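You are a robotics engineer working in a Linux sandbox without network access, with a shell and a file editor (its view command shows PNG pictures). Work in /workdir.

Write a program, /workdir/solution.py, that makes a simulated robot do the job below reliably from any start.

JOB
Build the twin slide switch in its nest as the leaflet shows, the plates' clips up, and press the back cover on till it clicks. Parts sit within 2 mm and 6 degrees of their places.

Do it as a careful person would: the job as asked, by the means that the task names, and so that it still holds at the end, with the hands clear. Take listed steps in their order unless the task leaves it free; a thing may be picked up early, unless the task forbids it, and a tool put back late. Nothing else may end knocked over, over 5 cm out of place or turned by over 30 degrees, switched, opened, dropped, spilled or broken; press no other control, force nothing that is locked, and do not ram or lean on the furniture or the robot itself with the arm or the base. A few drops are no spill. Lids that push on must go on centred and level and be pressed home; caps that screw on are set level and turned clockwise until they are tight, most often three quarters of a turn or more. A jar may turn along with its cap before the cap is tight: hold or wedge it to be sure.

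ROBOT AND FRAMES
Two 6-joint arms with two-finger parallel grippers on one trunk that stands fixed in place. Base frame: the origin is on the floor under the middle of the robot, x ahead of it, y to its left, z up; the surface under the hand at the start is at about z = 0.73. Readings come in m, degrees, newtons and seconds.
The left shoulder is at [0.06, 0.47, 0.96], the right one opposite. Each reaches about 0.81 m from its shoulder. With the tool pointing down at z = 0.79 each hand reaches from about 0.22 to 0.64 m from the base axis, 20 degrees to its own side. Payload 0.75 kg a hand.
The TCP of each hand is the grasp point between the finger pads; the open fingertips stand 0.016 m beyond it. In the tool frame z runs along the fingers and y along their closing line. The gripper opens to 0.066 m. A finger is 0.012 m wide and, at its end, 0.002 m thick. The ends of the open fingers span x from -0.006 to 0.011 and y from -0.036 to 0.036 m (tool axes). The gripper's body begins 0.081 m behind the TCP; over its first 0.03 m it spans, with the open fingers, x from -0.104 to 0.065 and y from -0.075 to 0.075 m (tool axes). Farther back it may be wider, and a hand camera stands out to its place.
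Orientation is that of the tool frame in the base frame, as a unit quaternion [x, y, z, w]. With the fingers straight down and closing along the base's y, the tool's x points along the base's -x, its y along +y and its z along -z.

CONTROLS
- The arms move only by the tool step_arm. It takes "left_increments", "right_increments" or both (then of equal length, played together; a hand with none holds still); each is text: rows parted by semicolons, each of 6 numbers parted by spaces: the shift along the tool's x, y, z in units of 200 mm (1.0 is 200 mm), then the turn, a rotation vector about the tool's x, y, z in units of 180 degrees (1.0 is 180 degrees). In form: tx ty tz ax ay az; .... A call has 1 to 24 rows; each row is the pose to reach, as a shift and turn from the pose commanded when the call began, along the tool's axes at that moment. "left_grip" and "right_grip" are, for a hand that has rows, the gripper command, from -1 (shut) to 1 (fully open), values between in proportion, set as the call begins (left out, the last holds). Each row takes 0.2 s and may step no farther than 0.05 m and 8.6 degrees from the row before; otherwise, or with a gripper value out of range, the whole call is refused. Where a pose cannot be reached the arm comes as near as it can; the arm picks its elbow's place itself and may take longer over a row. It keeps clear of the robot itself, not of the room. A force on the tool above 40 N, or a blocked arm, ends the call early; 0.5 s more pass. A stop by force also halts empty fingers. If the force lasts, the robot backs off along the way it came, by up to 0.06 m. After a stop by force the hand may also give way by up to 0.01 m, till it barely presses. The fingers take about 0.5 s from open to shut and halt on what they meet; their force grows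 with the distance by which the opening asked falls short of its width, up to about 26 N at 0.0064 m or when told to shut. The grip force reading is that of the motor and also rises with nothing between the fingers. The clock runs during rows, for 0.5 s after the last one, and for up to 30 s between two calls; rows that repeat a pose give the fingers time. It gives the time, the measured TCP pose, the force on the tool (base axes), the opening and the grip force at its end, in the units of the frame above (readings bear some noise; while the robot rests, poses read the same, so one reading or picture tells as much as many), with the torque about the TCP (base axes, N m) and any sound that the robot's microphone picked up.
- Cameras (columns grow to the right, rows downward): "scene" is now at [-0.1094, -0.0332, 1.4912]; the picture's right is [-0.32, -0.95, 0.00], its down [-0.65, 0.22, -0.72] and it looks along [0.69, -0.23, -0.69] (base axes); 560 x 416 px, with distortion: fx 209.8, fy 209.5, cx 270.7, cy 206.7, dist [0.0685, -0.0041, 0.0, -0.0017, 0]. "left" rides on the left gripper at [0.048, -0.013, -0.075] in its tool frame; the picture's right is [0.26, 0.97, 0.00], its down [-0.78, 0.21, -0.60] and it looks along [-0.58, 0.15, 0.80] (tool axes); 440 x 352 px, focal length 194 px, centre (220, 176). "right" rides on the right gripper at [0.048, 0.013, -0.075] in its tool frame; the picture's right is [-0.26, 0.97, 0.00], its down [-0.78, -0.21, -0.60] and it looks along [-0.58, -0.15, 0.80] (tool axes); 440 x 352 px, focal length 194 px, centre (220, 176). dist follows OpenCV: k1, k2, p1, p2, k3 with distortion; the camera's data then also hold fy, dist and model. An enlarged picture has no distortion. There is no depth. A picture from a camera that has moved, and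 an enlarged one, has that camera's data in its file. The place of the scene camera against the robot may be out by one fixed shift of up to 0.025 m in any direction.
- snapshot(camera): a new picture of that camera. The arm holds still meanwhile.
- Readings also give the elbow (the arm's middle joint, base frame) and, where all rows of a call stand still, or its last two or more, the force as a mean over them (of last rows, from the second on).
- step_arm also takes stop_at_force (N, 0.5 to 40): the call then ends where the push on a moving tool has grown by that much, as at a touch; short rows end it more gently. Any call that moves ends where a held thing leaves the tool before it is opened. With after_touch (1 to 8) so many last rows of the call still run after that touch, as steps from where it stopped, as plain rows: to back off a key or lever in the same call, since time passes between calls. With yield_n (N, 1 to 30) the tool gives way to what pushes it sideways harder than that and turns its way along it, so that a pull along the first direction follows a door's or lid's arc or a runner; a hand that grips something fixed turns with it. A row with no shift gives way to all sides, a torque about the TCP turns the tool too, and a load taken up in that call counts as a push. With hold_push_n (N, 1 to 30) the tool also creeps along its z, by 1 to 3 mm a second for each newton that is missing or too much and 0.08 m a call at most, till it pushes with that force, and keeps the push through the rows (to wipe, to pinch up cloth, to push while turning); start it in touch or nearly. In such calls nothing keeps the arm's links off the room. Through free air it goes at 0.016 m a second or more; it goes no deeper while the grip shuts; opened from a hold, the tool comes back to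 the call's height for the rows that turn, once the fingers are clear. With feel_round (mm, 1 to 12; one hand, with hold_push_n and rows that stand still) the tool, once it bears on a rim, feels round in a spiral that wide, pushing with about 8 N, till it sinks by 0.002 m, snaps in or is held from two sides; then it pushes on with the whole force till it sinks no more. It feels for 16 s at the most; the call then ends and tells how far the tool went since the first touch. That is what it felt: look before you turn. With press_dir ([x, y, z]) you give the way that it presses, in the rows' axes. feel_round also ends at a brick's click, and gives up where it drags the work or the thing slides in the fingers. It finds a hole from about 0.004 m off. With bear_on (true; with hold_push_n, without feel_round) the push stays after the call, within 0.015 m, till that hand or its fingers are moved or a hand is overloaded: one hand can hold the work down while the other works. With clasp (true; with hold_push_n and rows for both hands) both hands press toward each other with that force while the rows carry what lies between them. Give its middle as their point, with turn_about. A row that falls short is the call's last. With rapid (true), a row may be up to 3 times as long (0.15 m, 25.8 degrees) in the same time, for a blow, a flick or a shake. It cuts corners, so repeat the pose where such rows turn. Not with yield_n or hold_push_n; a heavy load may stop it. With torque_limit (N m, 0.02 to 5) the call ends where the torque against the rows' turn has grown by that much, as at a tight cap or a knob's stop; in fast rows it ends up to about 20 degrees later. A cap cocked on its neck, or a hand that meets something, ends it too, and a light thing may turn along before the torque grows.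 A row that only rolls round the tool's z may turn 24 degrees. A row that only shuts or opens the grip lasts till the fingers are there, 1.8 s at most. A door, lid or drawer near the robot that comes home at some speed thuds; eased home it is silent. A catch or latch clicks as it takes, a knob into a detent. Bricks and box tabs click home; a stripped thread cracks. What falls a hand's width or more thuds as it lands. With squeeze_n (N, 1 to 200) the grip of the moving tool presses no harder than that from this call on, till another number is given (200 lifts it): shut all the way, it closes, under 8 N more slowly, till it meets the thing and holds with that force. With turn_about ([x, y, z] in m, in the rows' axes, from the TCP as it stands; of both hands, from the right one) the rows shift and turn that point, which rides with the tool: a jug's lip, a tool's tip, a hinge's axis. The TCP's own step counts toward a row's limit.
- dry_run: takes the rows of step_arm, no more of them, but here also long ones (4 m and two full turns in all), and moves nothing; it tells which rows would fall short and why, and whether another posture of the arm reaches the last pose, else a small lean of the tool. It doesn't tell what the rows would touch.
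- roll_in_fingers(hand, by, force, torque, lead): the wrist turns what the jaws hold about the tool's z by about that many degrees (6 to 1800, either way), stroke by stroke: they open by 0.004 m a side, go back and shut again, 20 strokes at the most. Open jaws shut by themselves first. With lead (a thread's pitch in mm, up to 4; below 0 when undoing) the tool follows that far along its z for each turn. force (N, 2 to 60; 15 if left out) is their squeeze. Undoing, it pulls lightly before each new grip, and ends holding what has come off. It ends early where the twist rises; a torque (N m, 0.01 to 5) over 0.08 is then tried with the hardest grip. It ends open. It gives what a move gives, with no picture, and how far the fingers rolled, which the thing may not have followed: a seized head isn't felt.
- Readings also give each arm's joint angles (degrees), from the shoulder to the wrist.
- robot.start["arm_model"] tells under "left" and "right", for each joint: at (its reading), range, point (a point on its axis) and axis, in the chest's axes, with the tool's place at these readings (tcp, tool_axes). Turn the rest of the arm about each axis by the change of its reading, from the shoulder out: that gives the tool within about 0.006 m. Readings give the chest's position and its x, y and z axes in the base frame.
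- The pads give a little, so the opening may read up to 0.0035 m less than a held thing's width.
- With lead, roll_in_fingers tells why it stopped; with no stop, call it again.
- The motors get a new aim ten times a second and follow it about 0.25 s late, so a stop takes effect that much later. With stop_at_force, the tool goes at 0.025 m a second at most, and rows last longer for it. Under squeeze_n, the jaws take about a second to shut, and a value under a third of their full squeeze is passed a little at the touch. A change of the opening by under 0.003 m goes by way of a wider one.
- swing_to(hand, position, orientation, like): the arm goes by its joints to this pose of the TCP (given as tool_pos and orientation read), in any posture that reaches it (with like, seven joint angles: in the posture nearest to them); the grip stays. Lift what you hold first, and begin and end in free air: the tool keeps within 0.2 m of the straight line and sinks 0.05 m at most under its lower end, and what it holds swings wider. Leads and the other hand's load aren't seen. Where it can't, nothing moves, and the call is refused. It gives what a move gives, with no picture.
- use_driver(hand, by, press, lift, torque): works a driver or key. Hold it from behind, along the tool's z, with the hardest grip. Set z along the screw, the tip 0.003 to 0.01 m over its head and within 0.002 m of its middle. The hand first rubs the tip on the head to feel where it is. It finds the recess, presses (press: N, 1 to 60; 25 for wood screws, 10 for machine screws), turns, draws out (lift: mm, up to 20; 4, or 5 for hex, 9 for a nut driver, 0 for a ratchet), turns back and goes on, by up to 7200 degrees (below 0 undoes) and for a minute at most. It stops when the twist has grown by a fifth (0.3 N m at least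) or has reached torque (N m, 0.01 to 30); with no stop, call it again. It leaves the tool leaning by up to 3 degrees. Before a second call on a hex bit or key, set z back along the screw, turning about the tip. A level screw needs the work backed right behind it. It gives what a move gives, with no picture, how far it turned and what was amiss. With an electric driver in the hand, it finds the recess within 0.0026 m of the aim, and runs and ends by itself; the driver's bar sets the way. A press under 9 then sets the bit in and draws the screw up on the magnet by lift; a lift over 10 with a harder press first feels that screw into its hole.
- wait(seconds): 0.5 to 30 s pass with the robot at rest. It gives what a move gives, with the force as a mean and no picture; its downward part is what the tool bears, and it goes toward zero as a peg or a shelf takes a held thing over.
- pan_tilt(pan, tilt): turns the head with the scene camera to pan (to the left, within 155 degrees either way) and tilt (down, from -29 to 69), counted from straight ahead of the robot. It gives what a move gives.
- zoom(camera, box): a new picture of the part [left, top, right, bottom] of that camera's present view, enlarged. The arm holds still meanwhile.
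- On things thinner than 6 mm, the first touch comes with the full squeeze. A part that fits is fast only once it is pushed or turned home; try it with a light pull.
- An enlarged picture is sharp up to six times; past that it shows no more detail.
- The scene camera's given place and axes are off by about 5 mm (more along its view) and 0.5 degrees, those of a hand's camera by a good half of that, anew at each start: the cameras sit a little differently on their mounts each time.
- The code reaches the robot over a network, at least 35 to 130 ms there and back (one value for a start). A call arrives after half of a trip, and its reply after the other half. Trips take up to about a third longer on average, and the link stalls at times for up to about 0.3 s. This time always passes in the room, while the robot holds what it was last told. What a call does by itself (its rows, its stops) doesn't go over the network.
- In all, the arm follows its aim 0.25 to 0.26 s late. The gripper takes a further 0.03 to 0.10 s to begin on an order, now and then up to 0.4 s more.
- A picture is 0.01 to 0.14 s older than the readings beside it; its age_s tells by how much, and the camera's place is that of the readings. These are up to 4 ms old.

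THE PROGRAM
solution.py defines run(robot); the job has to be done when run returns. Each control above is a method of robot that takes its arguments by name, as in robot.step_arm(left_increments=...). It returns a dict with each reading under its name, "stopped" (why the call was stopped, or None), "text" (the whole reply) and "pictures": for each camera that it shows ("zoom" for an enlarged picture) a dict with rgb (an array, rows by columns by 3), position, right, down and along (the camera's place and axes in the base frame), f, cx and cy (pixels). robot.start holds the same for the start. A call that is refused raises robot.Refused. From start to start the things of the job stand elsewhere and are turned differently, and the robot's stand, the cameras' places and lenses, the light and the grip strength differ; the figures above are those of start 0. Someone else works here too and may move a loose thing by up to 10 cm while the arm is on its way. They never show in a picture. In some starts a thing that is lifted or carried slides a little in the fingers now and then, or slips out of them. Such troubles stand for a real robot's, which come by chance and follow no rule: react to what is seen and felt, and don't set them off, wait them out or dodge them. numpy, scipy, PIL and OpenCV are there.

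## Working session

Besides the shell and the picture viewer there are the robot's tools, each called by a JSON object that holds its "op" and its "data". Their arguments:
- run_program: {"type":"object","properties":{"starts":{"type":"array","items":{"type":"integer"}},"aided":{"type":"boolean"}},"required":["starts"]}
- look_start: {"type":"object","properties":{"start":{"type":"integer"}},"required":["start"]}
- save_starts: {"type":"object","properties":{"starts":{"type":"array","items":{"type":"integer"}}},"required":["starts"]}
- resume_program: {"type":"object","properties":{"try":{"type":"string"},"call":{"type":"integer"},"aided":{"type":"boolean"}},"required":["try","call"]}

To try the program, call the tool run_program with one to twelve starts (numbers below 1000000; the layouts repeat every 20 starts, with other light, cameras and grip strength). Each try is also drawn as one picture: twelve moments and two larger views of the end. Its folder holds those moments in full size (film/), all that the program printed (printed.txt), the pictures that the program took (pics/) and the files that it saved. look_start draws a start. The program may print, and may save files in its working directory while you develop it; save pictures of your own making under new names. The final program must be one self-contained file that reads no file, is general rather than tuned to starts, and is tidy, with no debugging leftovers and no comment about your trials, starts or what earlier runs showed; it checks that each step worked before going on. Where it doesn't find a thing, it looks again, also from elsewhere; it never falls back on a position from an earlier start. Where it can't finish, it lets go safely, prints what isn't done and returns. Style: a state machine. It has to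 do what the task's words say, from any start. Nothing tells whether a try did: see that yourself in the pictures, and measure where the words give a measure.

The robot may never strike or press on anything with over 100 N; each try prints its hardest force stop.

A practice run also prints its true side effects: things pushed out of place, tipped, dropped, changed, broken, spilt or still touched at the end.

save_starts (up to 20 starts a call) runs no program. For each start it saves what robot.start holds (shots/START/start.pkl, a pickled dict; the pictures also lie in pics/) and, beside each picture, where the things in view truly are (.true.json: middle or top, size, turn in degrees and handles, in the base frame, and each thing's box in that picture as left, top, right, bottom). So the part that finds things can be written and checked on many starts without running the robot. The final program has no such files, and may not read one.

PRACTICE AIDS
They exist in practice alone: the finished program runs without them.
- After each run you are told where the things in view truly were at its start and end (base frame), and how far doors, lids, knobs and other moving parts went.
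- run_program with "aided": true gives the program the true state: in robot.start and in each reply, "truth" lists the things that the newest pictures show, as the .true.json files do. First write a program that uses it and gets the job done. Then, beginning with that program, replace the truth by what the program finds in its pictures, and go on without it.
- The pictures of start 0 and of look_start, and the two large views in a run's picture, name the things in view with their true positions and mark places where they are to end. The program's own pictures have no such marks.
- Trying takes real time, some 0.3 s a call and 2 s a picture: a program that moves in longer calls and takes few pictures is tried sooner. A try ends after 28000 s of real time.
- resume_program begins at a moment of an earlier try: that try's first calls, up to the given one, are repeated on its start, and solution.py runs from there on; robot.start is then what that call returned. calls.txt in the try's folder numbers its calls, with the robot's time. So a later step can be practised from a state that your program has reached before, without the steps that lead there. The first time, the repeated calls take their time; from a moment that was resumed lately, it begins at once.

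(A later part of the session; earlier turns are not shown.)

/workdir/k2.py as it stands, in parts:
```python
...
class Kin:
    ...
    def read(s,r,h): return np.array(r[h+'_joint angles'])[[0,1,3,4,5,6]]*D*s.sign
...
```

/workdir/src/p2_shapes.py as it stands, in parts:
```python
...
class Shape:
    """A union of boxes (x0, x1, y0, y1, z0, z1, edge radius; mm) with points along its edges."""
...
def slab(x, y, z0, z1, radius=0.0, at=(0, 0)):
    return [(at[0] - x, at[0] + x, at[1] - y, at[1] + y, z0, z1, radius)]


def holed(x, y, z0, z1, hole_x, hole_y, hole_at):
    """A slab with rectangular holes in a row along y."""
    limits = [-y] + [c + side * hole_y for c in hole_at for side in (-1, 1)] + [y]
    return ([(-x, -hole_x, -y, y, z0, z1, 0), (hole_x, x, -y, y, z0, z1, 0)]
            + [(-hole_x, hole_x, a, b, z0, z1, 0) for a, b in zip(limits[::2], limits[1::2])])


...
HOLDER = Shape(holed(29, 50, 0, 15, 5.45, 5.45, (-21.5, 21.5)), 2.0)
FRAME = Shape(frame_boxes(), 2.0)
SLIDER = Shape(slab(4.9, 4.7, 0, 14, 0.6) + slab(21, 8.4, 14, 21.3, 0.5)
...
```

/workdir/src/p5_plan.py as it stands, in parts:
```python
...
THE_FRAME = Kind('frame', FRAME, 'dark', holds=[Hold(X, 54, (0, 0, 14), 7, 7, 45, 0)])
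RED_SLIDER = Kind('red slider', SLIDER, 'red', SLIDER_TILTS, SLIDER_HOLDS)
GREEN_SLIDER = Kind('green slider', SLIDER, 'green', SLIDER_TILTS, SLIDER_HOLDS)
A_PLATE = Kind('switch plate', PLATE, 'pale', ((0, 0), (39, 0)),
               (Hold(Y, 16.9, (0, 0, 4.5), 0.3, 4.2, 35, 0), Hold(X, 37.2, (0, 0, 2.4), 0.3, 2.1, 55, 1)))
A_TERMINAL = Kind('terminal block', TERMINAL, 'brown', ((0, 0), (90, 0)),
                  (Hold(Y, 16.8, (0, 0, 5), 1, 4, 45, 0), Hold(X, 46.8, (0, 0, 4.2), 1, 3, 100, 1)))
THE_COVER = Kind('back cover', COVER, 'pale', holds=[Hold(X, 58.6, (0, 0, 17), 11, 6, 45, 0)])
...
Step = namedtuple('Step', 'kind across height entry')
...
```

```bash
cd /workdir; cat src/p5_plan.py; cat src/devhook.py
```

```text
# ---------------------------------------------------------------- kinds of things and their grasps

# Where to grip, in a part's frame (mm): the closing line, the width there, the point that the fingers
# aim at, how low and how far past that point their tips may go, the widest lean, and a cost.
Hold = namedtuple('Hold', 'closing width aim floor depth lean cost')


class Kind:
    """A kind of thing: its looks, the ways it can lie (tilts in degrees) and a table of grasps."""

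    def __init__(self, name, shape, colour, tilts=((0, 0),), holds=()):
        self.name, self.shape, self.colour = name, shape, colour
        self.rests = [self.grounded(turn(np.r_[tilt, 0] * DEG) @ shift(-shape.centre), 0) for tilt in tilts]
        grasps = []
        for hold in holds:
            for lean, flip in product(np.arange(-hold.lean, hold.lean + 1, 5) * DEG, (1, -1)):
                along = np.cross(hold.closing, Z) * np.sin(lean) - Z * np.cos(lean)
                room = (hold.aim[2] - hold.floor) * MM - Fingers.HALF_WIDTH * abs(np.sin(lean))
                depth = min(room / max(np.cos(lean), 0.01), hold.depth * MM) if abs(lean) < 60 * DEG else hold.depth * MM
                pose = shift(np.array(hold.aim) * MM + depth * along)
                pose[:3, :3] = np.array([np.cross(flip * hold.closing, along), flip * hold.closing, along]).T
                grasps.append((pose @ shift(-Fingers.TIP), hold.width * MM, hold.cost))
        if grasps:
            self.grasps, self.widths, self.costs = map(np.array, zip(*grasps))

    def grounded(self, pose, height):
        """The pose, raised or lowered till the lowest corner has this height."""
        return shift((height - apply(pose, self.shape.corners)[..., 2].min()) * Z) @ pose

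    def lying(self, spot, rests=None, step=15):
        """Poses at a spot, for each way of lying and each heading."""
        return [shift(spot) @ turn(heading * DEG * Z) @ rest for rest in (self.rests if rests is None else rests)
                for heading in range(0, 180 if rest[2, 2] > 0.99 else 360, step)]

    def levelled(self, pose):
        """The pose, turned into the nearest way of lying if there is one within a few degrees."""
        ups = [(rest @ flip)[2, :3] for rest in self.rests for flip in (np.eye(4), HALF_TURN)]
        up = pose[:3, :3] @ max(ups, key=lambda u: u @ pose[2, :3])
        return turn(np.cross(up, Z), apply(pose, self.shape.centre)) @ pose if up[2] > np.cos(7 * DEG) else pose


class Thing:
    def __init__(self, kind, pose):
        self.kind, self.pose = kind, pose

    @property
    def centre(self):
        return apply(self.pose, self.kind.shape.centre)

    @property
    def body(self):
        return self.kind.shape, self.pose


SLIDER_TILTS = ((0, 0), (0, 40), (90, 0), (180, 0))
SLIDER_HOLDS = (Hold(Y, 16.8, (0, 0, 22), 15.5, 6, 80, 0), Hold(X, 42, (0, 0, 19), 13, 3, 140, 1))
THE_NEST = Kind('nest', NEST, 'pale')
THE_RACK = Kind('rack', RACK, 'brown')
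THE_HOLDER = Kind('holder', HOLDER, 'brown')
THE_FRAME = Kind('frame', FRAME, 'dark', holds=[Hold(X, 54, (0, 0, 14), 7, 7, 45, 0)])
RED_SLIDER = Kind('red slider', SLIDER, 'red', SLIDER_TILTS, SLIDER_HOLDS)
GREEN_SLIDER = Kind('green slider', SLIDER, 'green', SLIDER_TILTS, SLIDER_HOLDS)
A_PLATE = Kind('switch plate', PLATE, 'pale', ((0, 0), (39, 0)),
               (Hold(Y, 16.9, (0, 0, 4.5), 0.3, 4.2, 35, 0), Hold(X, 37.2, (0, 0, 2.4), 0.3, 2.1, 55, 1)))
A_TERMINAL = Kind('terminal block', TERMINAL, 'brown', ((0, 0), (90, 0)),
                  (Hold(Y, 16.8, (0, 0, 5), 1, 4, 45, 0), Hold(X, 46.8, (0, 0, 4.2), 1, 3, 100, 1)))
THE_COVER = Kind('back cover', COVER, 'pale', holds=[Hold(X, 58.6, (0, 0, 17), 11, 6, 45, 0)])

# The leaflet's steps: each part's seat over the nest's foot and the height at which it enters (mm).
# The nest's y points away from the robot, and a plate's x toward its clip.
Step = namedtuple('Step', 'kind across height entry')
STEPS = (Step(THE_FRAME, 0, 15.73, 18.6),
         Step(RED_SLIDER, 18, 5.38, 22.4), Step(GREEN_SLIDER, -18, 5.38, 22.4),
         Step(A_PLATE, 18, 26.7, 36.4), Step(A_PLATE, -18, 26.7, 36.4),
         Step(A_TERMINAL, 18, 31.5, 36.4), Step(A_TERMINAL, -18, 31.5, 36.4),
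         Step(THE_COVER, 0, 19.4, 36.4))


def clip_first(picture, pose):
    """A plate's pose, turned so that its x points toward the end with the clip."""
    patch = np.dstack([*np.meshgrid(np.linspace(3, 15, 20), np.linspace(-5, 5, 12)), np.full((12, 20), 4.8)]) * MM
    return max((pose, pose @ HALF_TURN), key=lambda T: sample(picture.smooth, picture.pixels(apply(T, patch))).std((0, 1)).sum())


# ---------------------------------------------------------------- the map of the bench

class Bench:
    """What the scene camera has found on the bench, and how high things stand everywhere."""
    CORNER, CELLS = np.array([0.12, -0.66]), (720, 1320)
    GRID = CORNER + np.dstack(np.mgrid[:CELLS[0]:2, :CELLS[1]:2]) * MM

    def __init__(self, robot):
        self.robot = robot
        self.fixtures, self.seated, self.loose = [], [], []
        self.camera, self.overview, self.close_ups = None, None, {}
        self.clutter = np.zeros(self.CELLS, np.float32)
        self.mat = np.ones(self.GRID.shape[:2], bool)

    @property
    def things(self):
        return self.fixtures + self.seated + self.loose

    def bodies(self, without=None):
        return [thing.body for thing in self.things if thing is not without]

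    def close_up(self, spot):
        """The enlarged picture of the patch of bench that the spot lies in."""
        patch = min(product((0.33, 0.55), (-0.36, -0.12, 0.12, 0.36)), key=lambda middle: norm(middle - spot[:2]))
        if patch not in self.close_ups:
            self.close_ups[patch] = zoom(self.robot, 'scene', self.camera, cube(np.r_[patch, BENCH], 30 * MM))
        return self.close_ups[patch]

    def from_above(self, image, height):
        return sample(image, self.overview.pixels(np.dstack([self.GRID, np.full(self.GRID.shape[:2], BENCH + height)])))

    def blobs(self, kind):
        """Spots where the overview shows the kind's colour, the likeliest first."""
        overview = self.overview
        known = [thing.body for thing in self.things if thing not in self.fixtures or thing.kind.colour == kind.colour]
        colour = self.from_above(overview.colour(kind.colour) * ~overview.silhouette(known, 1), kind.shape.centre[2] + 4 * MM)
        ground = self.from_above(np.maximum(overview.colour('mat'), overview.silhouette(self.bodies(), 1)), 0)
        size = kind.shape.radius / (5 * MM)
        score = cv2.GaussianBlur(colour, (0, 0), size) - cv2.GaussianBlur(colour, (0, 0), size * 2)
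        score *= ramp(cv2.GaussianBlur(ground, (0, 0), size * 3), 0.3, 0.3)
        score *= np.all(np.abs(self.GRID - (0.45, 0)) < (0.26, 0.54), 2)
        peaks = (score == cv2.dilate(score, np.ones((int(size) * 4 + 1,) * 2, np.uint8))) & (score > 0.04)
        return self.GRID[peaks][np.argsort(-score[peaks])]

    def find(self, kind):
        """Looks closely at the likeliest spots for one more thing of a kind."""
        best, least = None, 0.45
        for x, y in self.blobs(kind)[:8]:
            spot = np.array([x, y, self.ground(x, y)])
            picture = self.close_up(spot)
            found = search(picture, kind.shape, kind.colour, kind.lying(spot), 12 * MM + kind.shape.radius / 4,
                           (20, 20, 12, 2, 2, 10), self.bodies())
            thing = Thing(kind, kind.levelled(clip_first(picture, found.pose) if kind is A_PLATE else found.pose))
            height = kind.grounded(thing.pose, spot[2])[2, 3] - thing.pose[2, 3] + thing.centre[2]
            thing.pose = shift(picture.ground(picture.pixels(thing.centre), height) - thing.centre) @ thing.pose
            if found.quality > least and all(norm(thing.centre - other.centre) > 12 * MM for other in self.loose):
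                best, least = thing, found.quality
            if least > 0.7:
                break
        return [best] if best else []

    def survey(self, kinds, pan):
        """Maps the fixtures, one loose thing for each of the kinds, and whatever else is in the way."""
        self.robot.pan_tilt(pan=pan, tilt=50)
        self.camera = Picture(self.robot.snapshot(camera='scene')['pictures']['scene']).pose
        overview = zoom(self.robot, 'scene', self.camera, [(x, y, BENCH) for x in (0.35, 0.7) for y in (-0.5, 0.5)])
        self.overview, self.close_ups, self.loose = overview, {}, []
        if not self.fixtures:
            self.fixtures = self.find(THE_NEST)
        for kind in (THE_RACK, THE_HOLDER):
            if self.fixtures and kind not in [thing.kind for thing in self.fixtures]:
                self.fixtures += self.find(kind)
        for thing in self.fixtures:
            thing.pose = max((thing.pose, thing.pose @ HALF_TURN), key=lambda T: T[0, 1])
        for kind in sorted(kinds, key=lambda kind: -kind.shape.radius):
            self.loose += self.find(kind)
        free = cv2.medianBlur(np.maximum(overview.colour('mat'), overview.silhouette(self.bodies(), 3)), 5)
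        self.mat = self.from_above(free, 0) > 0.4
        solid, clutter = np.maximum.accumulate(self.mat), np.zeros(self.mat.shape, np.float32)
        for height in np.array([2, 8, 16, 26, 40, 60, 90, 130, 200]) * MM:
            solid = solid & (self.from_above(free, height) < 0.4)
            clutter[solid] = height
        self.clutter = cv2.resize(clutter, self.CELLS[::-1], interpolation=cv2.INTER_NEAREST)

    @property
    def nest(self):
        return self.fixtures[0]

    def support(self, point):
        """The fixture under a point, if any."""
        for thing in self.fixtures:
            if np.all(np.abs(apply(inverse(thing.pose), point))[:2] < thing.kind.shape.high.max(0)[:2]):
                return thing

    def ground(self, x, y):
        """The height of the bench or of a fixture's top at a spot."""
        thing = self.support((x, y, BENCH))
        if thing is None:
            return BENCH
        shape, local = thing.kind.shape, apply(inverse(thing.pose), (x, y, BENCH))
        under = np.all((shape.low - 2 * MM < local)[:, :2] & (local < shape.high + 2 * MM)[:, :2], 1)
        return BENCH + shape.high[under, 2].max(initial=0)

    def relief(self, without=None):
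        """The heights of the known things over the bench, on a grid of millimetres."""
        heights = np.zeros(self.CELLS, np.float32)
        boxes = [corners for shape, pose in self.bodies(without) for corners in apply(pose, shape.corners)]
        for corners in sorted(boxes, key=lambda c: c[:, 2].max()):
            cells = np.round((corners[:, :2] - self.CORNER)[:, ::-1] / MM * 8).astype(np.int32)
            cv2.fillConvexPoly(heights, cv2.convexHull(cells), float(corners[:, 2].max() - BENCH), shift=3)
        return heights

    def free_spots(self, without):
        """Bare spots on the mat within reach of both arms, of the left and of the right."""
        bare = self.mat & (self.relief(without)[::2, ::2] == 0)
        room = np.minimum(cv2.distanceTransform(bare.astype(np.uint8), cv2.DIST_L2, 5) * 2 * MM, 70 * MM)
        return [np.r_[self.GRID.reshape(-1, 2)[np.argmax(room - 0.2 * norm(self.GRID - wish))], BENCH]
                for wish in ((0.33, 0), (0.38, 0.2), (0.38, -0.2))]


# ---------------------------------------------------------------- planning

def hand_points():
    """Points on the shut hand in the tool frame: x, y, z, the finger's side, and the room they need."""
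    rows = [(x, side * y, 16 - back, side, 0.05 * back) for side in (-1, 1) for back in (0, 4, 8, 13, 20, 30, 45, 65)
            for x in (-1.8 - 0.367 * back, 3, 8 + 0.198 * back) for y in (0.1 * back, 1.5 + 0.45 * back)]
    rows += [(x, y, -81, 0, 6) for x in (-25, 25) for y in (-75, -50, 50, 75)]
    rows += [(x, y, -81, 0, 6) for x in (-104, -80, -55, 45, 65) for y in (-28, 0, 28)]
    rows += [(x, y, z, 0, 6) for z in (-125, -200) for x, y in ((-104, 0), (65, 0), (0, -75), (0, 75))]
    return np.array(rows) * [MM, MM, MM, 1, MM]


class Space:
    """The room that a hand has among the things on the bench."""
    HAND = hand_points()

    def __init__(self, bench, without=None):
        relief = bench.relief(without)
        self.close, self.near, self.far = (cv2.dilate(heights, cv2.getStructuringElement(cv2.MORPH_ELLIPSE, (size, size)))
                                           for heights, size in ((relief, 3), (relief, 9), (np.maximum(relief, bench.clutter), 21)))
        self.clutter = bench.clutter

    def depths(self, points, poses, maps):
        """How deep the points of the tool lie under each map, at each pose (mm)."""
        world = points @ np.swapaxes(poses[:, :3, :3], 1, 2) + poses[:, None, :3, 3]
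        u, v = np.clip(np.round((world[..., :2] - Bench.CORNER) / MM).astype(int), 0, np.array(Bench.CELLS) - 1).T
        return [(BENCH + heights[u, v].T - world[..., 2]) / MM for heights in maps]

    def cost(self, arm, poses, gaps):
        """What it costs the arm to come down onto each pose with the fingers that far apart."""
        cost = arm.strain(poses)
        able = np.isfinite(cost)
        points = self.HAND[:, :3] + np.broadcast_to(gaps, cost.shape)[able][:, None, None] / 2 * self.HAND[:, 3:4] * Y
        close, near, clutter = (np.maximum((depth + self.HAND[:, 4] / MM).max(1), 0)
                                for depth in self.depths(points, poses[able], (self.close, self.near, self.clutter)))
        cost[able] += np.where(close < 4, 3 * close, np.inf) + 0.15 * np.minimum(near, 8) + 0.2 * np.minimum(clutter, 40)
        return cost

    def path(self, arm, target):
        """A way to a pose through free air: by the joints, lifted and drawn in as far as is needed."""
        start, goal = arm.q, arm.joints(target)[0]
        count = 3 + int(np.max(np.abs(goal - start) / DEG / (2.8, 3, 5, 6, 6, 6.5)))
        shares = np.interp(np.arange(1, count + 1), (0, 1, count - 1, count), (0, 0.5 / (count - 1), 1 - 0.5 / (count - 1), 1))
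        direct = np.array([arm.true(arm.forward(start + share * (goal - start))[0]) for share in shares])
        inward = (arm.shoulder - direct[:, :3, 3]) * [1, 1, 0]
        hump = np.minimum(2 * np.sin(np.pi * shares), 1)[:, None]
        points = np.r_[self.HAND[:, :3] + arm.gap / 2 * self.HAND[:, 3:4] * Y, cube(15 * MM * Z, 25 * MM)]
        options = []
        for lift, pull in product((0, 20, 45, 80), (10, 50, 100)):
            path = direct.copy()
            path[:, :3, 3] += hump * (lift * Z + pull * inward / norm(inward)[:, None]) * MM
            crowding = np.maximum(self.depths(points, path, [self.far])[0].max(1) + 15, 0).sum()
            options.append((crowding + 30 * np.isinf(arm.strain(path)).sum() + 0.1 * (lift + pull), path))
        return list(min(options, key=lambda option: option[0])[1])


Pick = namedtuple('Pick', 'cost arm pose grasp width opening')


class Route:
    """The cheapest ways to get a part to its seat, if need be by laying it down and gripping it anew."""
    REGRASP = 4.0

    def __init__(self, bench, arms, part, seats):
        self.arms, self.kind, self.seats = arms, part.kind, np.reshape(seats, (-1, 4, 4))
        self.space = Space(bench, part)
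        kind = part.kind
        stable = [rest for rest in kind.rests if rest[2, 2] > 0.99 or abs(rest[2, 2]) < 0.01]
        self.stops = np.array([pose @ flip for spot in bench.free_spots(part) for pose in kind.lying(spot, stable[:1], 30)
                               for flip in (np.eye(4), HALF_TURN)] + kind.lying(bench.free_spots(part)[0], stable[1:], 30))
        at_stop = np.array([self.space.cost(arm, self.stops[:, None] @ kind.grasps, kind.widths + 10 * MM) for arm in arms])
        at_seat = np.array([self.seat_costs(arm, kind.grasps, kind.widths).min(0, initial=np.inf) for arm in arms])
        self.from_stop = np.where(self.stops[:, 2, 2] > 0.99, 100.0 if len(seats) else 0.0, np.inf)
        for _ in range(3):
            self.onward = np.minimum(at_seat, (at_stop + self.REGRASP + self.from_stop[:, None]).min(1))
            self.from_stop = np.minimum(self.from_stop, (at_stop + kind.costs + self.onward[:, None]).min((0, 2)))

    def seat_costs(self, arm, grasps, widths):
        """Only a grip on the part's sides, or one on a frame or cover, leaves the fingers room at the seat."""
        fits = widths <= self.kind.widths.min() + MM
        return np.where(fits, 1.5 * self.space.cost(arm, self.seats[:, None] @ grasps, widths + 4 * MM), np.inf)

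    def best_pick(self, pose, present=None):
        """The best grasp of the part where it lies, with a liking for the present arm and its pose."""
        kind, picks = self.kind, []
        for (arm, onward), slant, room in product(zip(self.arms, self.onward), (0, -7, 7), (12, 6)):
            poses = pose @ kind.grasps @ turn(slant * DEG * X, Fingers.TIP) @ shift(-0.06 * abs(slant) * MM * Z)
            openings = np.minimum(kind.widths + room * MM, Arm.OPEN)
            costs = (self.space.cost(arm, poses, openings) + kind.costs + onward + 0.9 * abs(slant) + 0.15 * (12 - room)
                     + np.where(np.abs((pose @ kind.grasps)[:, 2, 1]) < 0.26, 0, np.inf))
            if present is not None:
                turned = np.array([angle(T, present.pose) for T in poses])
                costs += np.minimum(turned / (20 * DEG), 1.5) if arm is present else 2
            k = costs.argmin()
            picks.append(Pick(costs[k], arm, poses[k], kind.grasps[k], kind.widths[k], openings[k]))
        return min(picks, key=lambda pick: pick.cost)

    def destination(self, arm, grasp, width, may_seat=True):
        """Where a part that is held like this should go: its pose there, and whether that is its seat."""
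        at_seat = self.seat_costs(arm, grasp[None], width)[:, 0] + (0 if may_seat else np.inf)
        at_stop = self.space.cost(arm, self.stops @ grasp, width + 10 * MM) + self.REGRASP + self.from_stop
        costs = np.r_[at_seat, at_stop]
        if np.isinf(costs).all():
            raise Trouble(f'there is no place for the {self.kind.name} as it is held')
        return np.r_[self.seats, self.stops][costs.argmin()], costs.argmin() < len(at_seat)


# ================================================================ DEV HOOK (not in the final program)
import pickle as _pk, time as _time, traceback as _tb
np.set_printoptions(precision=2, suppress=True, linewidth=200)
_LOG = {'calls': [], 'fits': [], 'notes': []}
def dbg(*a):
    _LOG['notes'].append((len(_LOG['calls']) - 1, ' '.join(str(x) for x in a)))
class _Logged:
    def __init__(s, robot):
        s._r = robot; s.start = robot.start; s.Refused = robot.Refused
        _LOG['calls'].append(('start', {}, {k: v for k, v in robot.start.items() if k != 'pictures'}))
    def __getattr__(s, name):
        if name.startswith('__'): raise AttributeError(name)
        def f(**kw):
            try: r = getattr(s._r, name)(**kw)
            except s.Refused as e:
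                dbg('REFUSED', name, e); print('REFUSED', name, e); raise
            _LOG['calls'].append((name, kw, {k: v for k, v in r.items() if k != 'pictures'}))
            for p in r.get('pictures', {}).values(): p['tag'] = len(_LOG['calls']) - 1
            return r
        return f
_pinit = Picture.__init__
def _pi(self, data):
    _pinit(self, data); self.tag = data.get('tag', 0)
Picture.__init__ = _pi
def _sname(sh):
    if isinstance(sh, Fingers): return ('Fingers', 2 * abs(sh.corners[0][0][1]))
    return next((k for k, v in globals().items() if v is sh and k.isupper()), '?')
_fit, _search, _depth = fit, search, [0]
def _rec(kind, picture, shape, pose, r, others):
    _LOG['fits'].append(dict(kind=kind, tag=picture.tag, cam=picture.pose.copy(), shape=_sname(shape), start=pose, pose=r.pose, q=r.quality, seen=r.seen,
                             others=[(_sname(s), T) for s, T in others]))
def fit(picture, shape, pose, spread, others=(), *a, **k):
    r = _fit(picture, shape, pose, spread, others, *a, **k)
    if not _depth[0]: _rec('fit', picture, shape, pose, r, others)
    return r
def search(picture, shape, colour, poses, radius, spread, others=(), *a, **k):
    _depth[0] += 1
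    try: r = _search(picture, shape, colour, poses, radius, spread, others, *a, **k)
    finally: _depth[0] -= 1
    _rec('search', picture, shape, poses[0], r, others)
    return r
_run = run
def run(robot):
    try: _run(_Logged(robot))
    except Exception: print(_tb.format_exc()[-900:])
    finally:
        if not globals().get('REPLAY'): _pk.dump(_LOG, open('log.pkl', 'wb'))
```

```bash
cd /workdir; cat fake.py t_sv.py t_survey.py show.py notes.py cmp.py; cat d2.py
```

```text
from d2 import *
class Fake:
    """Serves a run's first survey pictures by nearest box."""
    def __init__(s,run):
        s.L=pickle.load(open(f'/workdir/runs/{run}/log.pkl','rb')); C=s.L['calls']
        s.start=dict(C[0][2],pictures={c:raw(f'/workdir/runs/{run}/pics/000_{c}.png') for c in('left','right','scene')})
        first=[n for n,c in enumerate(C) if c[0]=='snapshot'][0]; last=next((n for n,c in enumerate(C) if n>first and c[0]!='zoom'),len(C))
        s.z=[(np.array(C[n][1]['box']),f) for f,n in zip(zooms(run),[n for n,c in enumerate(C) if c[0]=='zoom']) if first<n<last]
        s.snap=sorted(glob.glob(f'/workdir/runs/{run}/pics/*scene.png'))[1]
    def pan_tilt(s,**k): pass
    def snapshot(s,**k): return {'pictures':{'scene':raw(s.snap)}}
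    def zoom(s,camera,box): return {'pictures':{'zoom':raw(min(s.z,key=lambda z:norm(z[0]-box))[1])}}
import fake,d2
from fake import *
_s=d2.search; rec=[]
def S(pic,shape,*a,**k):
    r=_s(pic,shape,*a,**k); rec.append((pic,shape,r,colour_match(pic,shape,r.pose,a[0],a[4]))); return r
d2.search=S
ims=[]
for run in sys.argv[1:]:
    rec.clear(); t0=time.time(); B=Bench(Fake(run)); B.survey([s.kind for s in STEPS],0); T=truth(int(run.split('start')[1])%20)
    print(run,'%.1fs'%(time.time()-t0),len(B.things))
    used=[]
    for th in B.things:
        k=min((k for k,r in enumerate(rec) if r[1] is th.kind.shape and norm(apply(r[2].pose,r[1].centre)-th.centre)<.03),key=lambda k:-rec[k][2].quality+50*norm(apply(rec[k][2].pose,rec[k][1].centre)-th.centre)//1)
        pic,shape,r,cm=rec[k]; t=min(T,key=lambda t:norm(t['centre']-th.centre)); c=th.centre
        false=[x[2].quality for x in rec if x[1] is shape and all(norm(apply(x[2].pose,shape.centre)-o.centre)>.03 for o in B.things if o.kind.shape is shape)]
        print('  %-12s q%.2f c%.2f false %.2f'%(th.kind.name[:12],r.quality,cm,max(false,default=0)),np.round(c*1000),'yaw %.0f tilt %.0f'%(np.arctan2(th.pose[1,0],th.pose[0,0])/DEG,np.arccos(min(1,th.pose[2,2]))/DEG), *((t['name'][:6],np.round((c-t['centre'])*1000),t['yaw'],t['tilt']) if norm(t['centre']-c)<.03 and th in B.loose else ()))
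        u,v=(pic.pixels(c)*1.5).astype(int); im=np.pad(draw(pic,[(shape,r.pose)],1.5),((110,110),(110,110),(0,0)))[v+20:v+200,u+20:u+200]; ims.append(im)
    ims+=[ims[0]*0]*(-len(ims)%11)
sheet(ims,11)

def run(robot):
    arms=[Arm(robot,s) for s in ('left','right')]
    bench=Bench(robot)
    for a,s in zip(arms,(1,-1)):
        a.relax(); ok=a.calibrate()
        a.glide(Space(bench).path(a,shift(0.22,0.55*s,1.0)@turn(np.pi*Y)))
    bench.survey([s.kind for s in STEPS],0)
    for x in (0.33,0.55):
        for y in (-.36,-.12,.12,.36): bench.photograph(cube(np.array([x,y,BENCH]),.03))
    print(len(bench.things),'things')
# python3 show.py RUN from to [cols] [minq] : pictures with their fits -> /tmp/m.png ; 'list' prints only
from d2 import *
run=sys.argv[1]; L=pickle.load(open(f'runs/{run}/log.pkl','rb'))
a,b=int(sys.argv[2]),int(sys.argv[3]); cols=int(sys.argv[4]) if len(sys.argv)>4 else 3
minq=float(sys.argv[5]) if len(sys.argv)>5 else 0
def sh(n): return Fingers(n[1]) if isinstance(n,tuple) else globals()[n]
if os.path.exists('/tmp/m.png'): os.remove('/tmp/m.png')
ims=[]
for f,tag in zip(zooms(run),[n for n,c in enumerate(L['calls']) if c[0]=='zoom']):
    if not a<=tag<=b: continue
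    pic=load(f); fits=[r for r in L['fits'] if r['tag']==tag and r['q']>=minq]
    im=(255*(pic.rgb/255.)**(1/1.3)).astype(np.uint8); s=560/im.shape[1]; im=cv2.resize(im,None,fx=s,fy=s,interpolation=cv2.INTER_CUBIC)
    txt=str(tag)
    for k,r in enumerate(fits):
        if isinstance(r['shape'],tuple) and r['q']<max(x['q'] for x in fits): continue
        pic.pose=r['cam']; others=[(sh(n),T) for n,T in r['others']]
        P,E,w,_=edges_in_view(pic,sh(r['shape']),r['pose'],others)
        for p in pic.pixels(apply(r['pose'],P)):
            cv2.circle(im,tuple((((p+.5)*s-.5)*16).astype(int)),10,[(255,0,255),(255,255,0),(0,255,255),(255,128,0)][k%4],-1,cv2.LINE_AA,4)
        txt+=' %s%.2f'%(str(r['shape'])[:2],r['q'])
    cv2.putText(im,txt,(3,14),0,.45,(0,0,0),3); cv2.putText(im,txt,(3,14),0,.45,(255,255,255),1); ims.append(im)
sheet(ims,cols)
import pickle,sys
L=pickle.load(open(f'/workdir/runs/{sys.argv[1]}/log.pkl','rb'))
a=int(sys.argv[2]) if len(sys.argv)>2 else 0; b=int(sys.argv[3]) if len(sys.argv)>3 else 10**9
for n,t in L['notes']:
    if a<=n<=b: print(n,t)
from d2 import *
for run in sys.argv[1:]:
    L=pickle.load(open(f'runs/{run}/log.pkl','rb')); T=truth(int(run.split('start')[1])%20); print(run)
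    for r in L['fits']:
        if r['kind']!='search': continue
        c=apply(r['pose'],globals()[r['shape']].centre); t=min(T,key=lambda t:norm(t['centre']-c))
        print(' ',r['tag'],r['shape'],'q%.2f s%.2f'%(r['q'],r['seen']),np.round(c*1000),'yaw %.0f tilt %.0f'%(np.arctan2(r['pose'][1,0],r['pose'][0,0])/DEG,np.arccos(min(1,r['pose'][2,2]))/DEG), *((t['name'],np.round((c-t['centre'])*1000),t['yaw'],t['tilt']) if norm(t['centre']-c)<.03 else ()))
import os
for _f in ('p1_base','p2_shapes','p3_vision','p4_arm','p5_plan','p6_job'):
    if os.path.exists(f'/workdir/src/{_f}.py'): exec(compile(open(f'/workdir/src/{_f}.py').read(),_f,'exec'))
import json,glob,pickle,time,sys
from PIL import Image
np.set_printoptions(precision=2, suppress=True, linewidth=200)
def raw(f):
    p=json.load(open(f[:-4]+'.json')); p['rgb']=np.array(Image.open(f).convert('RGB')); return p
def load(f): return Picture(raw(f))
def zooms(run): return sorted(glob.glob(f'/workdir/runs/{run}/pics/*zoom.png'))
def draw(pic,items,scale=1.0,gain=1.3,text='',others=()):
    im=cv2.resize((255*(pic.rgb/255.)**(1/gain)).astype(np.uint8),None,fx=scale,fy=scale,interpolation=cv2.INTER_CUBIC)
    for k,(sh,T) in enumerate(items):
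        P,E,w,_=edges_in_view(pic,sh,T,[o for j,o in enumerate(items) if j!=k]+list(others))
        for p,ww in zip(pic.pixels(apply(T,P)),w):
            cv2.circle(im,tuple((((p+.5)*scale-.5)*16).astype(int)),10,[(255,0,255),(255,255,0),(0,80,255)][k%3] if ww==1 else (0,255,255),-1,cv2.LINE_AA,4)
    cv2.putText(im,text,(3,14),0,.45,(0,0,0),3); cv2.putText(im,text,(3,14),0,.45,(255,255,255),1)
    return im
def sheet(ims,cols=3,out='/tmp/m.png'):
    h=max(i.shape[0] for i in ims); w=max(i.shape[1] for i in ims)
    M=np.zeros((h*((len(ims)+cols-1)//cols),w*cols,3),np.uint8)
    for k,i in enumerate(ims): M[k//cols*h:k//cols*h+i.shape[0],k%cols*w:k%cols*w+i.shape[1]]=i
    Image.fromarray(M).save(out)
def tint(pic):
    cols={'green':(0,255,0),'red':(255,0,0),'brown':(200,130,0),'dark':(0,0,255),'pale':(255,255,255),'mat':(0,70,40)}
    return np.clip(sum(pic.colour(k)[...,None]*np.array(c) for k,c in cols.items()),0,255).astype(np.uint8)
exec(open('/workdir/tr.py').read().split('if __name')[0])
```

View /workdir/start0/pics/000_scene.png

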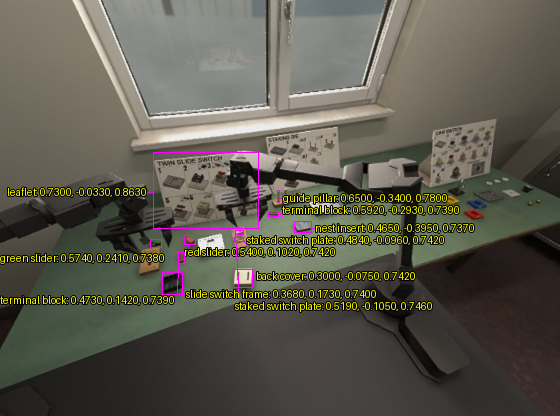

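```bash
cd /workdir; python3 - <<'E'
import re
s=open('src/p2_shapes.py').read()
a=s.index('NEST = '); b=s.index('FRAME = Shape')
s=s[:a]+'''NEST = Shape(slab(50.5, 42.6, 0, 3.3) + holed(50.5, 42.6, 3.3, 16, 15.45, 26.4, (0,))
             + holed(50.5, 42.6, 16, 19, 30.5, 32.8, (0,)), 2.0)
RACK = Shape(slab(32, 54.3, 0, 6) + slab(16.9, 4.3, 6, 14, 0, (0, -24)) + slab(16.9, 4.3, 6, 14, 0, (0, 24)), 2.0)
HOLDER = Shape(holed(32.4, 55.8, 0, 16.85, 6, 6, (-24, 24)), 2.0)
'''+s[b:]
open('src/p2_shapes.py','w').write(s)
s=open('src/p5_plan.py').read()
a=s.index('STEPS = '); b=s.index('def clip_first')
s=s[:a]+'''STEPS = (Step(THE_FRAME, 0, 16, 19),
         Step(RED_SLIDER, 18, 5.65, 22.7), Step(GREEN_SLIDER, -18, 5.65, 22.7),
         Step(A_PLATE, 18, 27, 36.7), Step(A_PLATE, -18, 27, 36.7),
         Step(A_TERMINAL, 18, 31.8, 36.7), Step(A_TERMINAL, -18, 31.8, 36.7),
         Step(THE_COVER, 0, 19.7, 36.7))


'''+s[b:]
open('src/p5_plan.py','w').write(s)
E
cat tr.py | head -40; cat shots/0/pics/000_scene.true.json | head -c 3000
export OMP_NUM_THREADS=1 OPENBLAS_NUM_THREADS=1; python3 t_sv.py 020_start0 020_start6 020_start13
```

```text
import json,glob
def truth(s):
    T={}
    for c in ('scene','left','right'):
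        for t in json.load(open(f'shots/{s}/pics/000_{c}.true.json'))['things']:
            T[(t['name'],tuple(t['centre']))]=t
    return list(T.values())
if __name__=='__main__':
  for s in range(20):
    o=[]
    for t in sorted(truth(s),key=lambda t:t['name']):
        n={'slide switch frame':'F','green slider':'G','red slider':'R','staked switch plate':'P','terminal block':'T','back cover':'C','leaflet':'L'}.get(t['name'])
        if n: o.append('%s(%d,%d,%d y%d t%d)'%(n,*[round(v*1000) for v in t['centre'][:2]],round(t['centre'][2]*1000)-730,t['yaw'],t['tilt']))
    print(s,' '.join(o))
{"time_s": 0.0, "things": [{"name": "slide switch frame", "centre": [0.368, 0.173, 0.74], "size": [0.059, 0.063, 0.021], "yaw": 2.0, "tilt": 0, "foot_top_z": [0.73, 0.751], "box": [162, 272, 182, 294]}, {"name": "green slider", "centre": [0.574, 0.241, 0.738], "size": [0.042, 0.017, 0.025], "yaw": -120.0, "tilt": 90, "foot_top_z": [0.73, 0.747], "box": [150, 239, 161, 247]}, {"name": "red slider", "centre": [0.54, 0.102, 0.742], "size": [0.042, 0.017, 0.025], "yaw": 35.0, "tilt": 0, "foot_top_z": [0.73, 0.755], "box": [184, 235, 195, 244]}, {"name": "staked switch plate", "centre": [0.484, -0.096, 0.742], "size": [0.037, 0.017, 0.005], "yaw": -77.0, "tilt": 34, "foot_top_z": [0.736, 0.749], "box": [234, 237, 243, 241]}, {"name": "terminal block", "centre": [0.473, 0.142, 0.739], "size": [0.047, 0.017, 0.018], "yaw": -177.0, "tilt": 0, "foot_top_z": [0.73, 0.748], "box": [178, 252, 184, 263]}, {"name": "staked switch plate", "centre": [0.519, -0.105, 0.746], "size": [0.037, 0.017, 0.005], "yaw": -90.0, "tilt": 0, "foot_top_z": [0.744, 0.749], "box": [235, 230, 243, 234]}, {"name": "terminal block", "centre": [0.592, -0.293, 0.739], "size": [0.047, 0.017, 0.018], "yaw": 67.0, "tilt":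 0, "foot_top_z": [0.73, 0.748], "box": [268, 211, 278, 216]}, {"name": "back cover", "centre": [0.3, -0.075, 0.742], "size": [0.059, 0.063, 0.025], "yaw": -18.0, "tilt": 0, "foot_top_z": [0.73, 0.755], "box": [233, 269, 252, 287]}, {"name": "nest insert", "centre": [0.465, -0.395, 0.737], "size": [0.068, 0.044, 0.014], "yaw": -94.0, "tilt": 0, "foot_top_z": [0.73, 0.744], "box": [294, 221, 311, 232]}, {"name": "leaflet", "centre": [0.73, -0.033, 0.863], "size": [0.42, 0.193, 0.265], "yaw": -95.0, "tilt": 0, "foot_top_z": [0.73, 0.995], "box": [153, 152, 258, 228]}, {"name": "guide pillar", "centre": [0.65, -0.34, 0.78], "size": [0.012, 0.012, 0.092], "yaw": -90.0, "tilt": 0, "foot_top_z": [0.734, 0.826], "box": [277, 190, 279, 202]}]}020_start0 9.8s 11
  nest         q0.59 c0.29 false 0.34 [486.  30. 740.] yaw -90 tilt 0
  rack         q0.86 c0.98 false 0.46 [490. -97. 737.] yaw -90 tilt 0
  holder       q0.95 c0.98 false 0.00 [493. 263. 738.] yaw -90 tilt 0
  back cover   q0.78 c0.60 false 0.00 [294. -66. 743.] yaw 162 tilt 0 back c [-6.  9.  1.] -18.0 0
  frame        q0.72 c0.76 false 0.00 [364. 185. 740.] yaw 2 tilt 0 slide  [-4. 12.  0.] 2.0 0
  terminal blo q0.87 c0.80 false 0.00 [ 586. -286.  738.] yaw 66 tilt 90 termin [-6.  7. -1.] 67.0 0
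  terminal blo q0.94 c0.96 false 0.00 [471. 153. 739.] yaw 2 tilt 0 termin [-2. 11.  0.] -177.0 0
  red slider   q0.64 c0.61 false 0.00 [538. 112. 742.] yaw 35 tilt 0 red sl [-2. 10.  0.] 35.0 0
  green slider q0.89 c0.99 false 0.00 [573. 254. 738.] yaw 59 tilt 90 green  [-1. 13.  0.] -120.0 90
  switch plate q0.76 c0.87 false 0.53 [516. -98. 743.] yaw -92 tilt 39 staked [-3.  7. -3.] -90.0 0
  switch plate q0.57 c0.63 false 0.53 [480. -88. 743.] yaw -90 tilt 39 staked [-4.  8.  1.] -77.0 34
020_start6 9.2s 11
  nest         q0.62 c0.33 false 0.52 [507.  69. 740.] yaw -90 tilt 0
  rack         q0.88 c0.99 false 0.56 [511. -59. 737.] yaw -90 tilt 0
  holder       q0.97 c1.00 false 0.00 [512. 304. 738.] yaw -90 tilt 0
  back cover   q0.86 c0.96 false 0.28 [ 519. -214.  743.] yaw 77 tilt 0 back c [17. -8.  1.] -103.0 0
  frame        q0.77 c0.92 false 0.00 [ 393. -157.  740.] yaw 5 tilt 0 slide  [14. -6.  0.] 7.0 0
  terminal blo q0.94 c0.97 false 0.00 [377.  68. 739.] yaw 138 tilt 0 termin [14. -1.  0.] 139.0 0
  terminal blo q0.94 c0.99 false 0.00 [ 378. -252.  739.] yaw 150 tilt 0 termin [13. -8.  0.] -30.0 0
  red slider   q0.94 c0.97 false 0.00 [574. 189. 742.] yaw 102 tilt 0 red sl [20.  1.  0.] 102.0 0
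  green slider q0.78 c0.75 false 0.00 [504.  76. 745.] yaw 150 tilt 0 green  [18. -1.  0.] -30.0 0
  switch plate q0.84 c0.77 false 0.53 [542. -50. 738.] yaw -94 tilt 0 staked [24. -4. -8.] -92.0 0
  switch plate q0.85 c0.97 false 0.53 [498. -53. 743.] yaw -82 tilt 39 staked [17. -4.  0.] -83.0 44
020_start13 7.6s 11
  nest         q0.62 c0.32 false 0.38 [498.  63. 740.] yaw -90 tilt 0
  rack         q0.88 c0.99 false 0.58 [501. -63. 737.] yaw -90 tilt 0
  holder       q0.96 c1.00 false 0.00 [505. 296. 738.] yaw -90 tilt 0
  back cover   q0.88 c0.92 false 0.25 [ 596. -178.  743.] yaw 141 tilt 0 back c [ 7. -9.  1.] -39.0 0
  frame        q0.84 c0.85 false 0.00 [514. 193. 740.] yaw 163 tilt 0 slide  [ 9. -6.  0.] 163.0 0
  terminal blo q0.92 c0.97 false 0.00 [310.  36. 739.] yaw 86 tilt 0 termin [ 6. -7.  0.] -94.0 0
  terminal blo q0.93 c0.93 false 0.00 [392.  80. 739.] yaw 41 tilt 0 termin [ 7. -6.  0.] 41.0 0
  red slider   q0.94 c0.97 false 0.37 [633. 135. 742.] yaw 97 tilt 0 red sl [12. -7.  0.] 97.0 0
  green slider q0.48 c0.37 false 0.37 [529. 126. 738.] yaw 176 tilt 90 green  [ 7. -7.  1.] 176.0 77
  switch plate q0.91 c0.98 false 0.00 [533. -64. 738.] yaw -92 tilt 0 staked [14. -9. -8.] -90.0 0
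  switch plate q0.73 c0.97 false 0.00 [487. -67. 743.] yaw -96 tilt 39 staked [ 2. -8.  5.] -92.0 0
```

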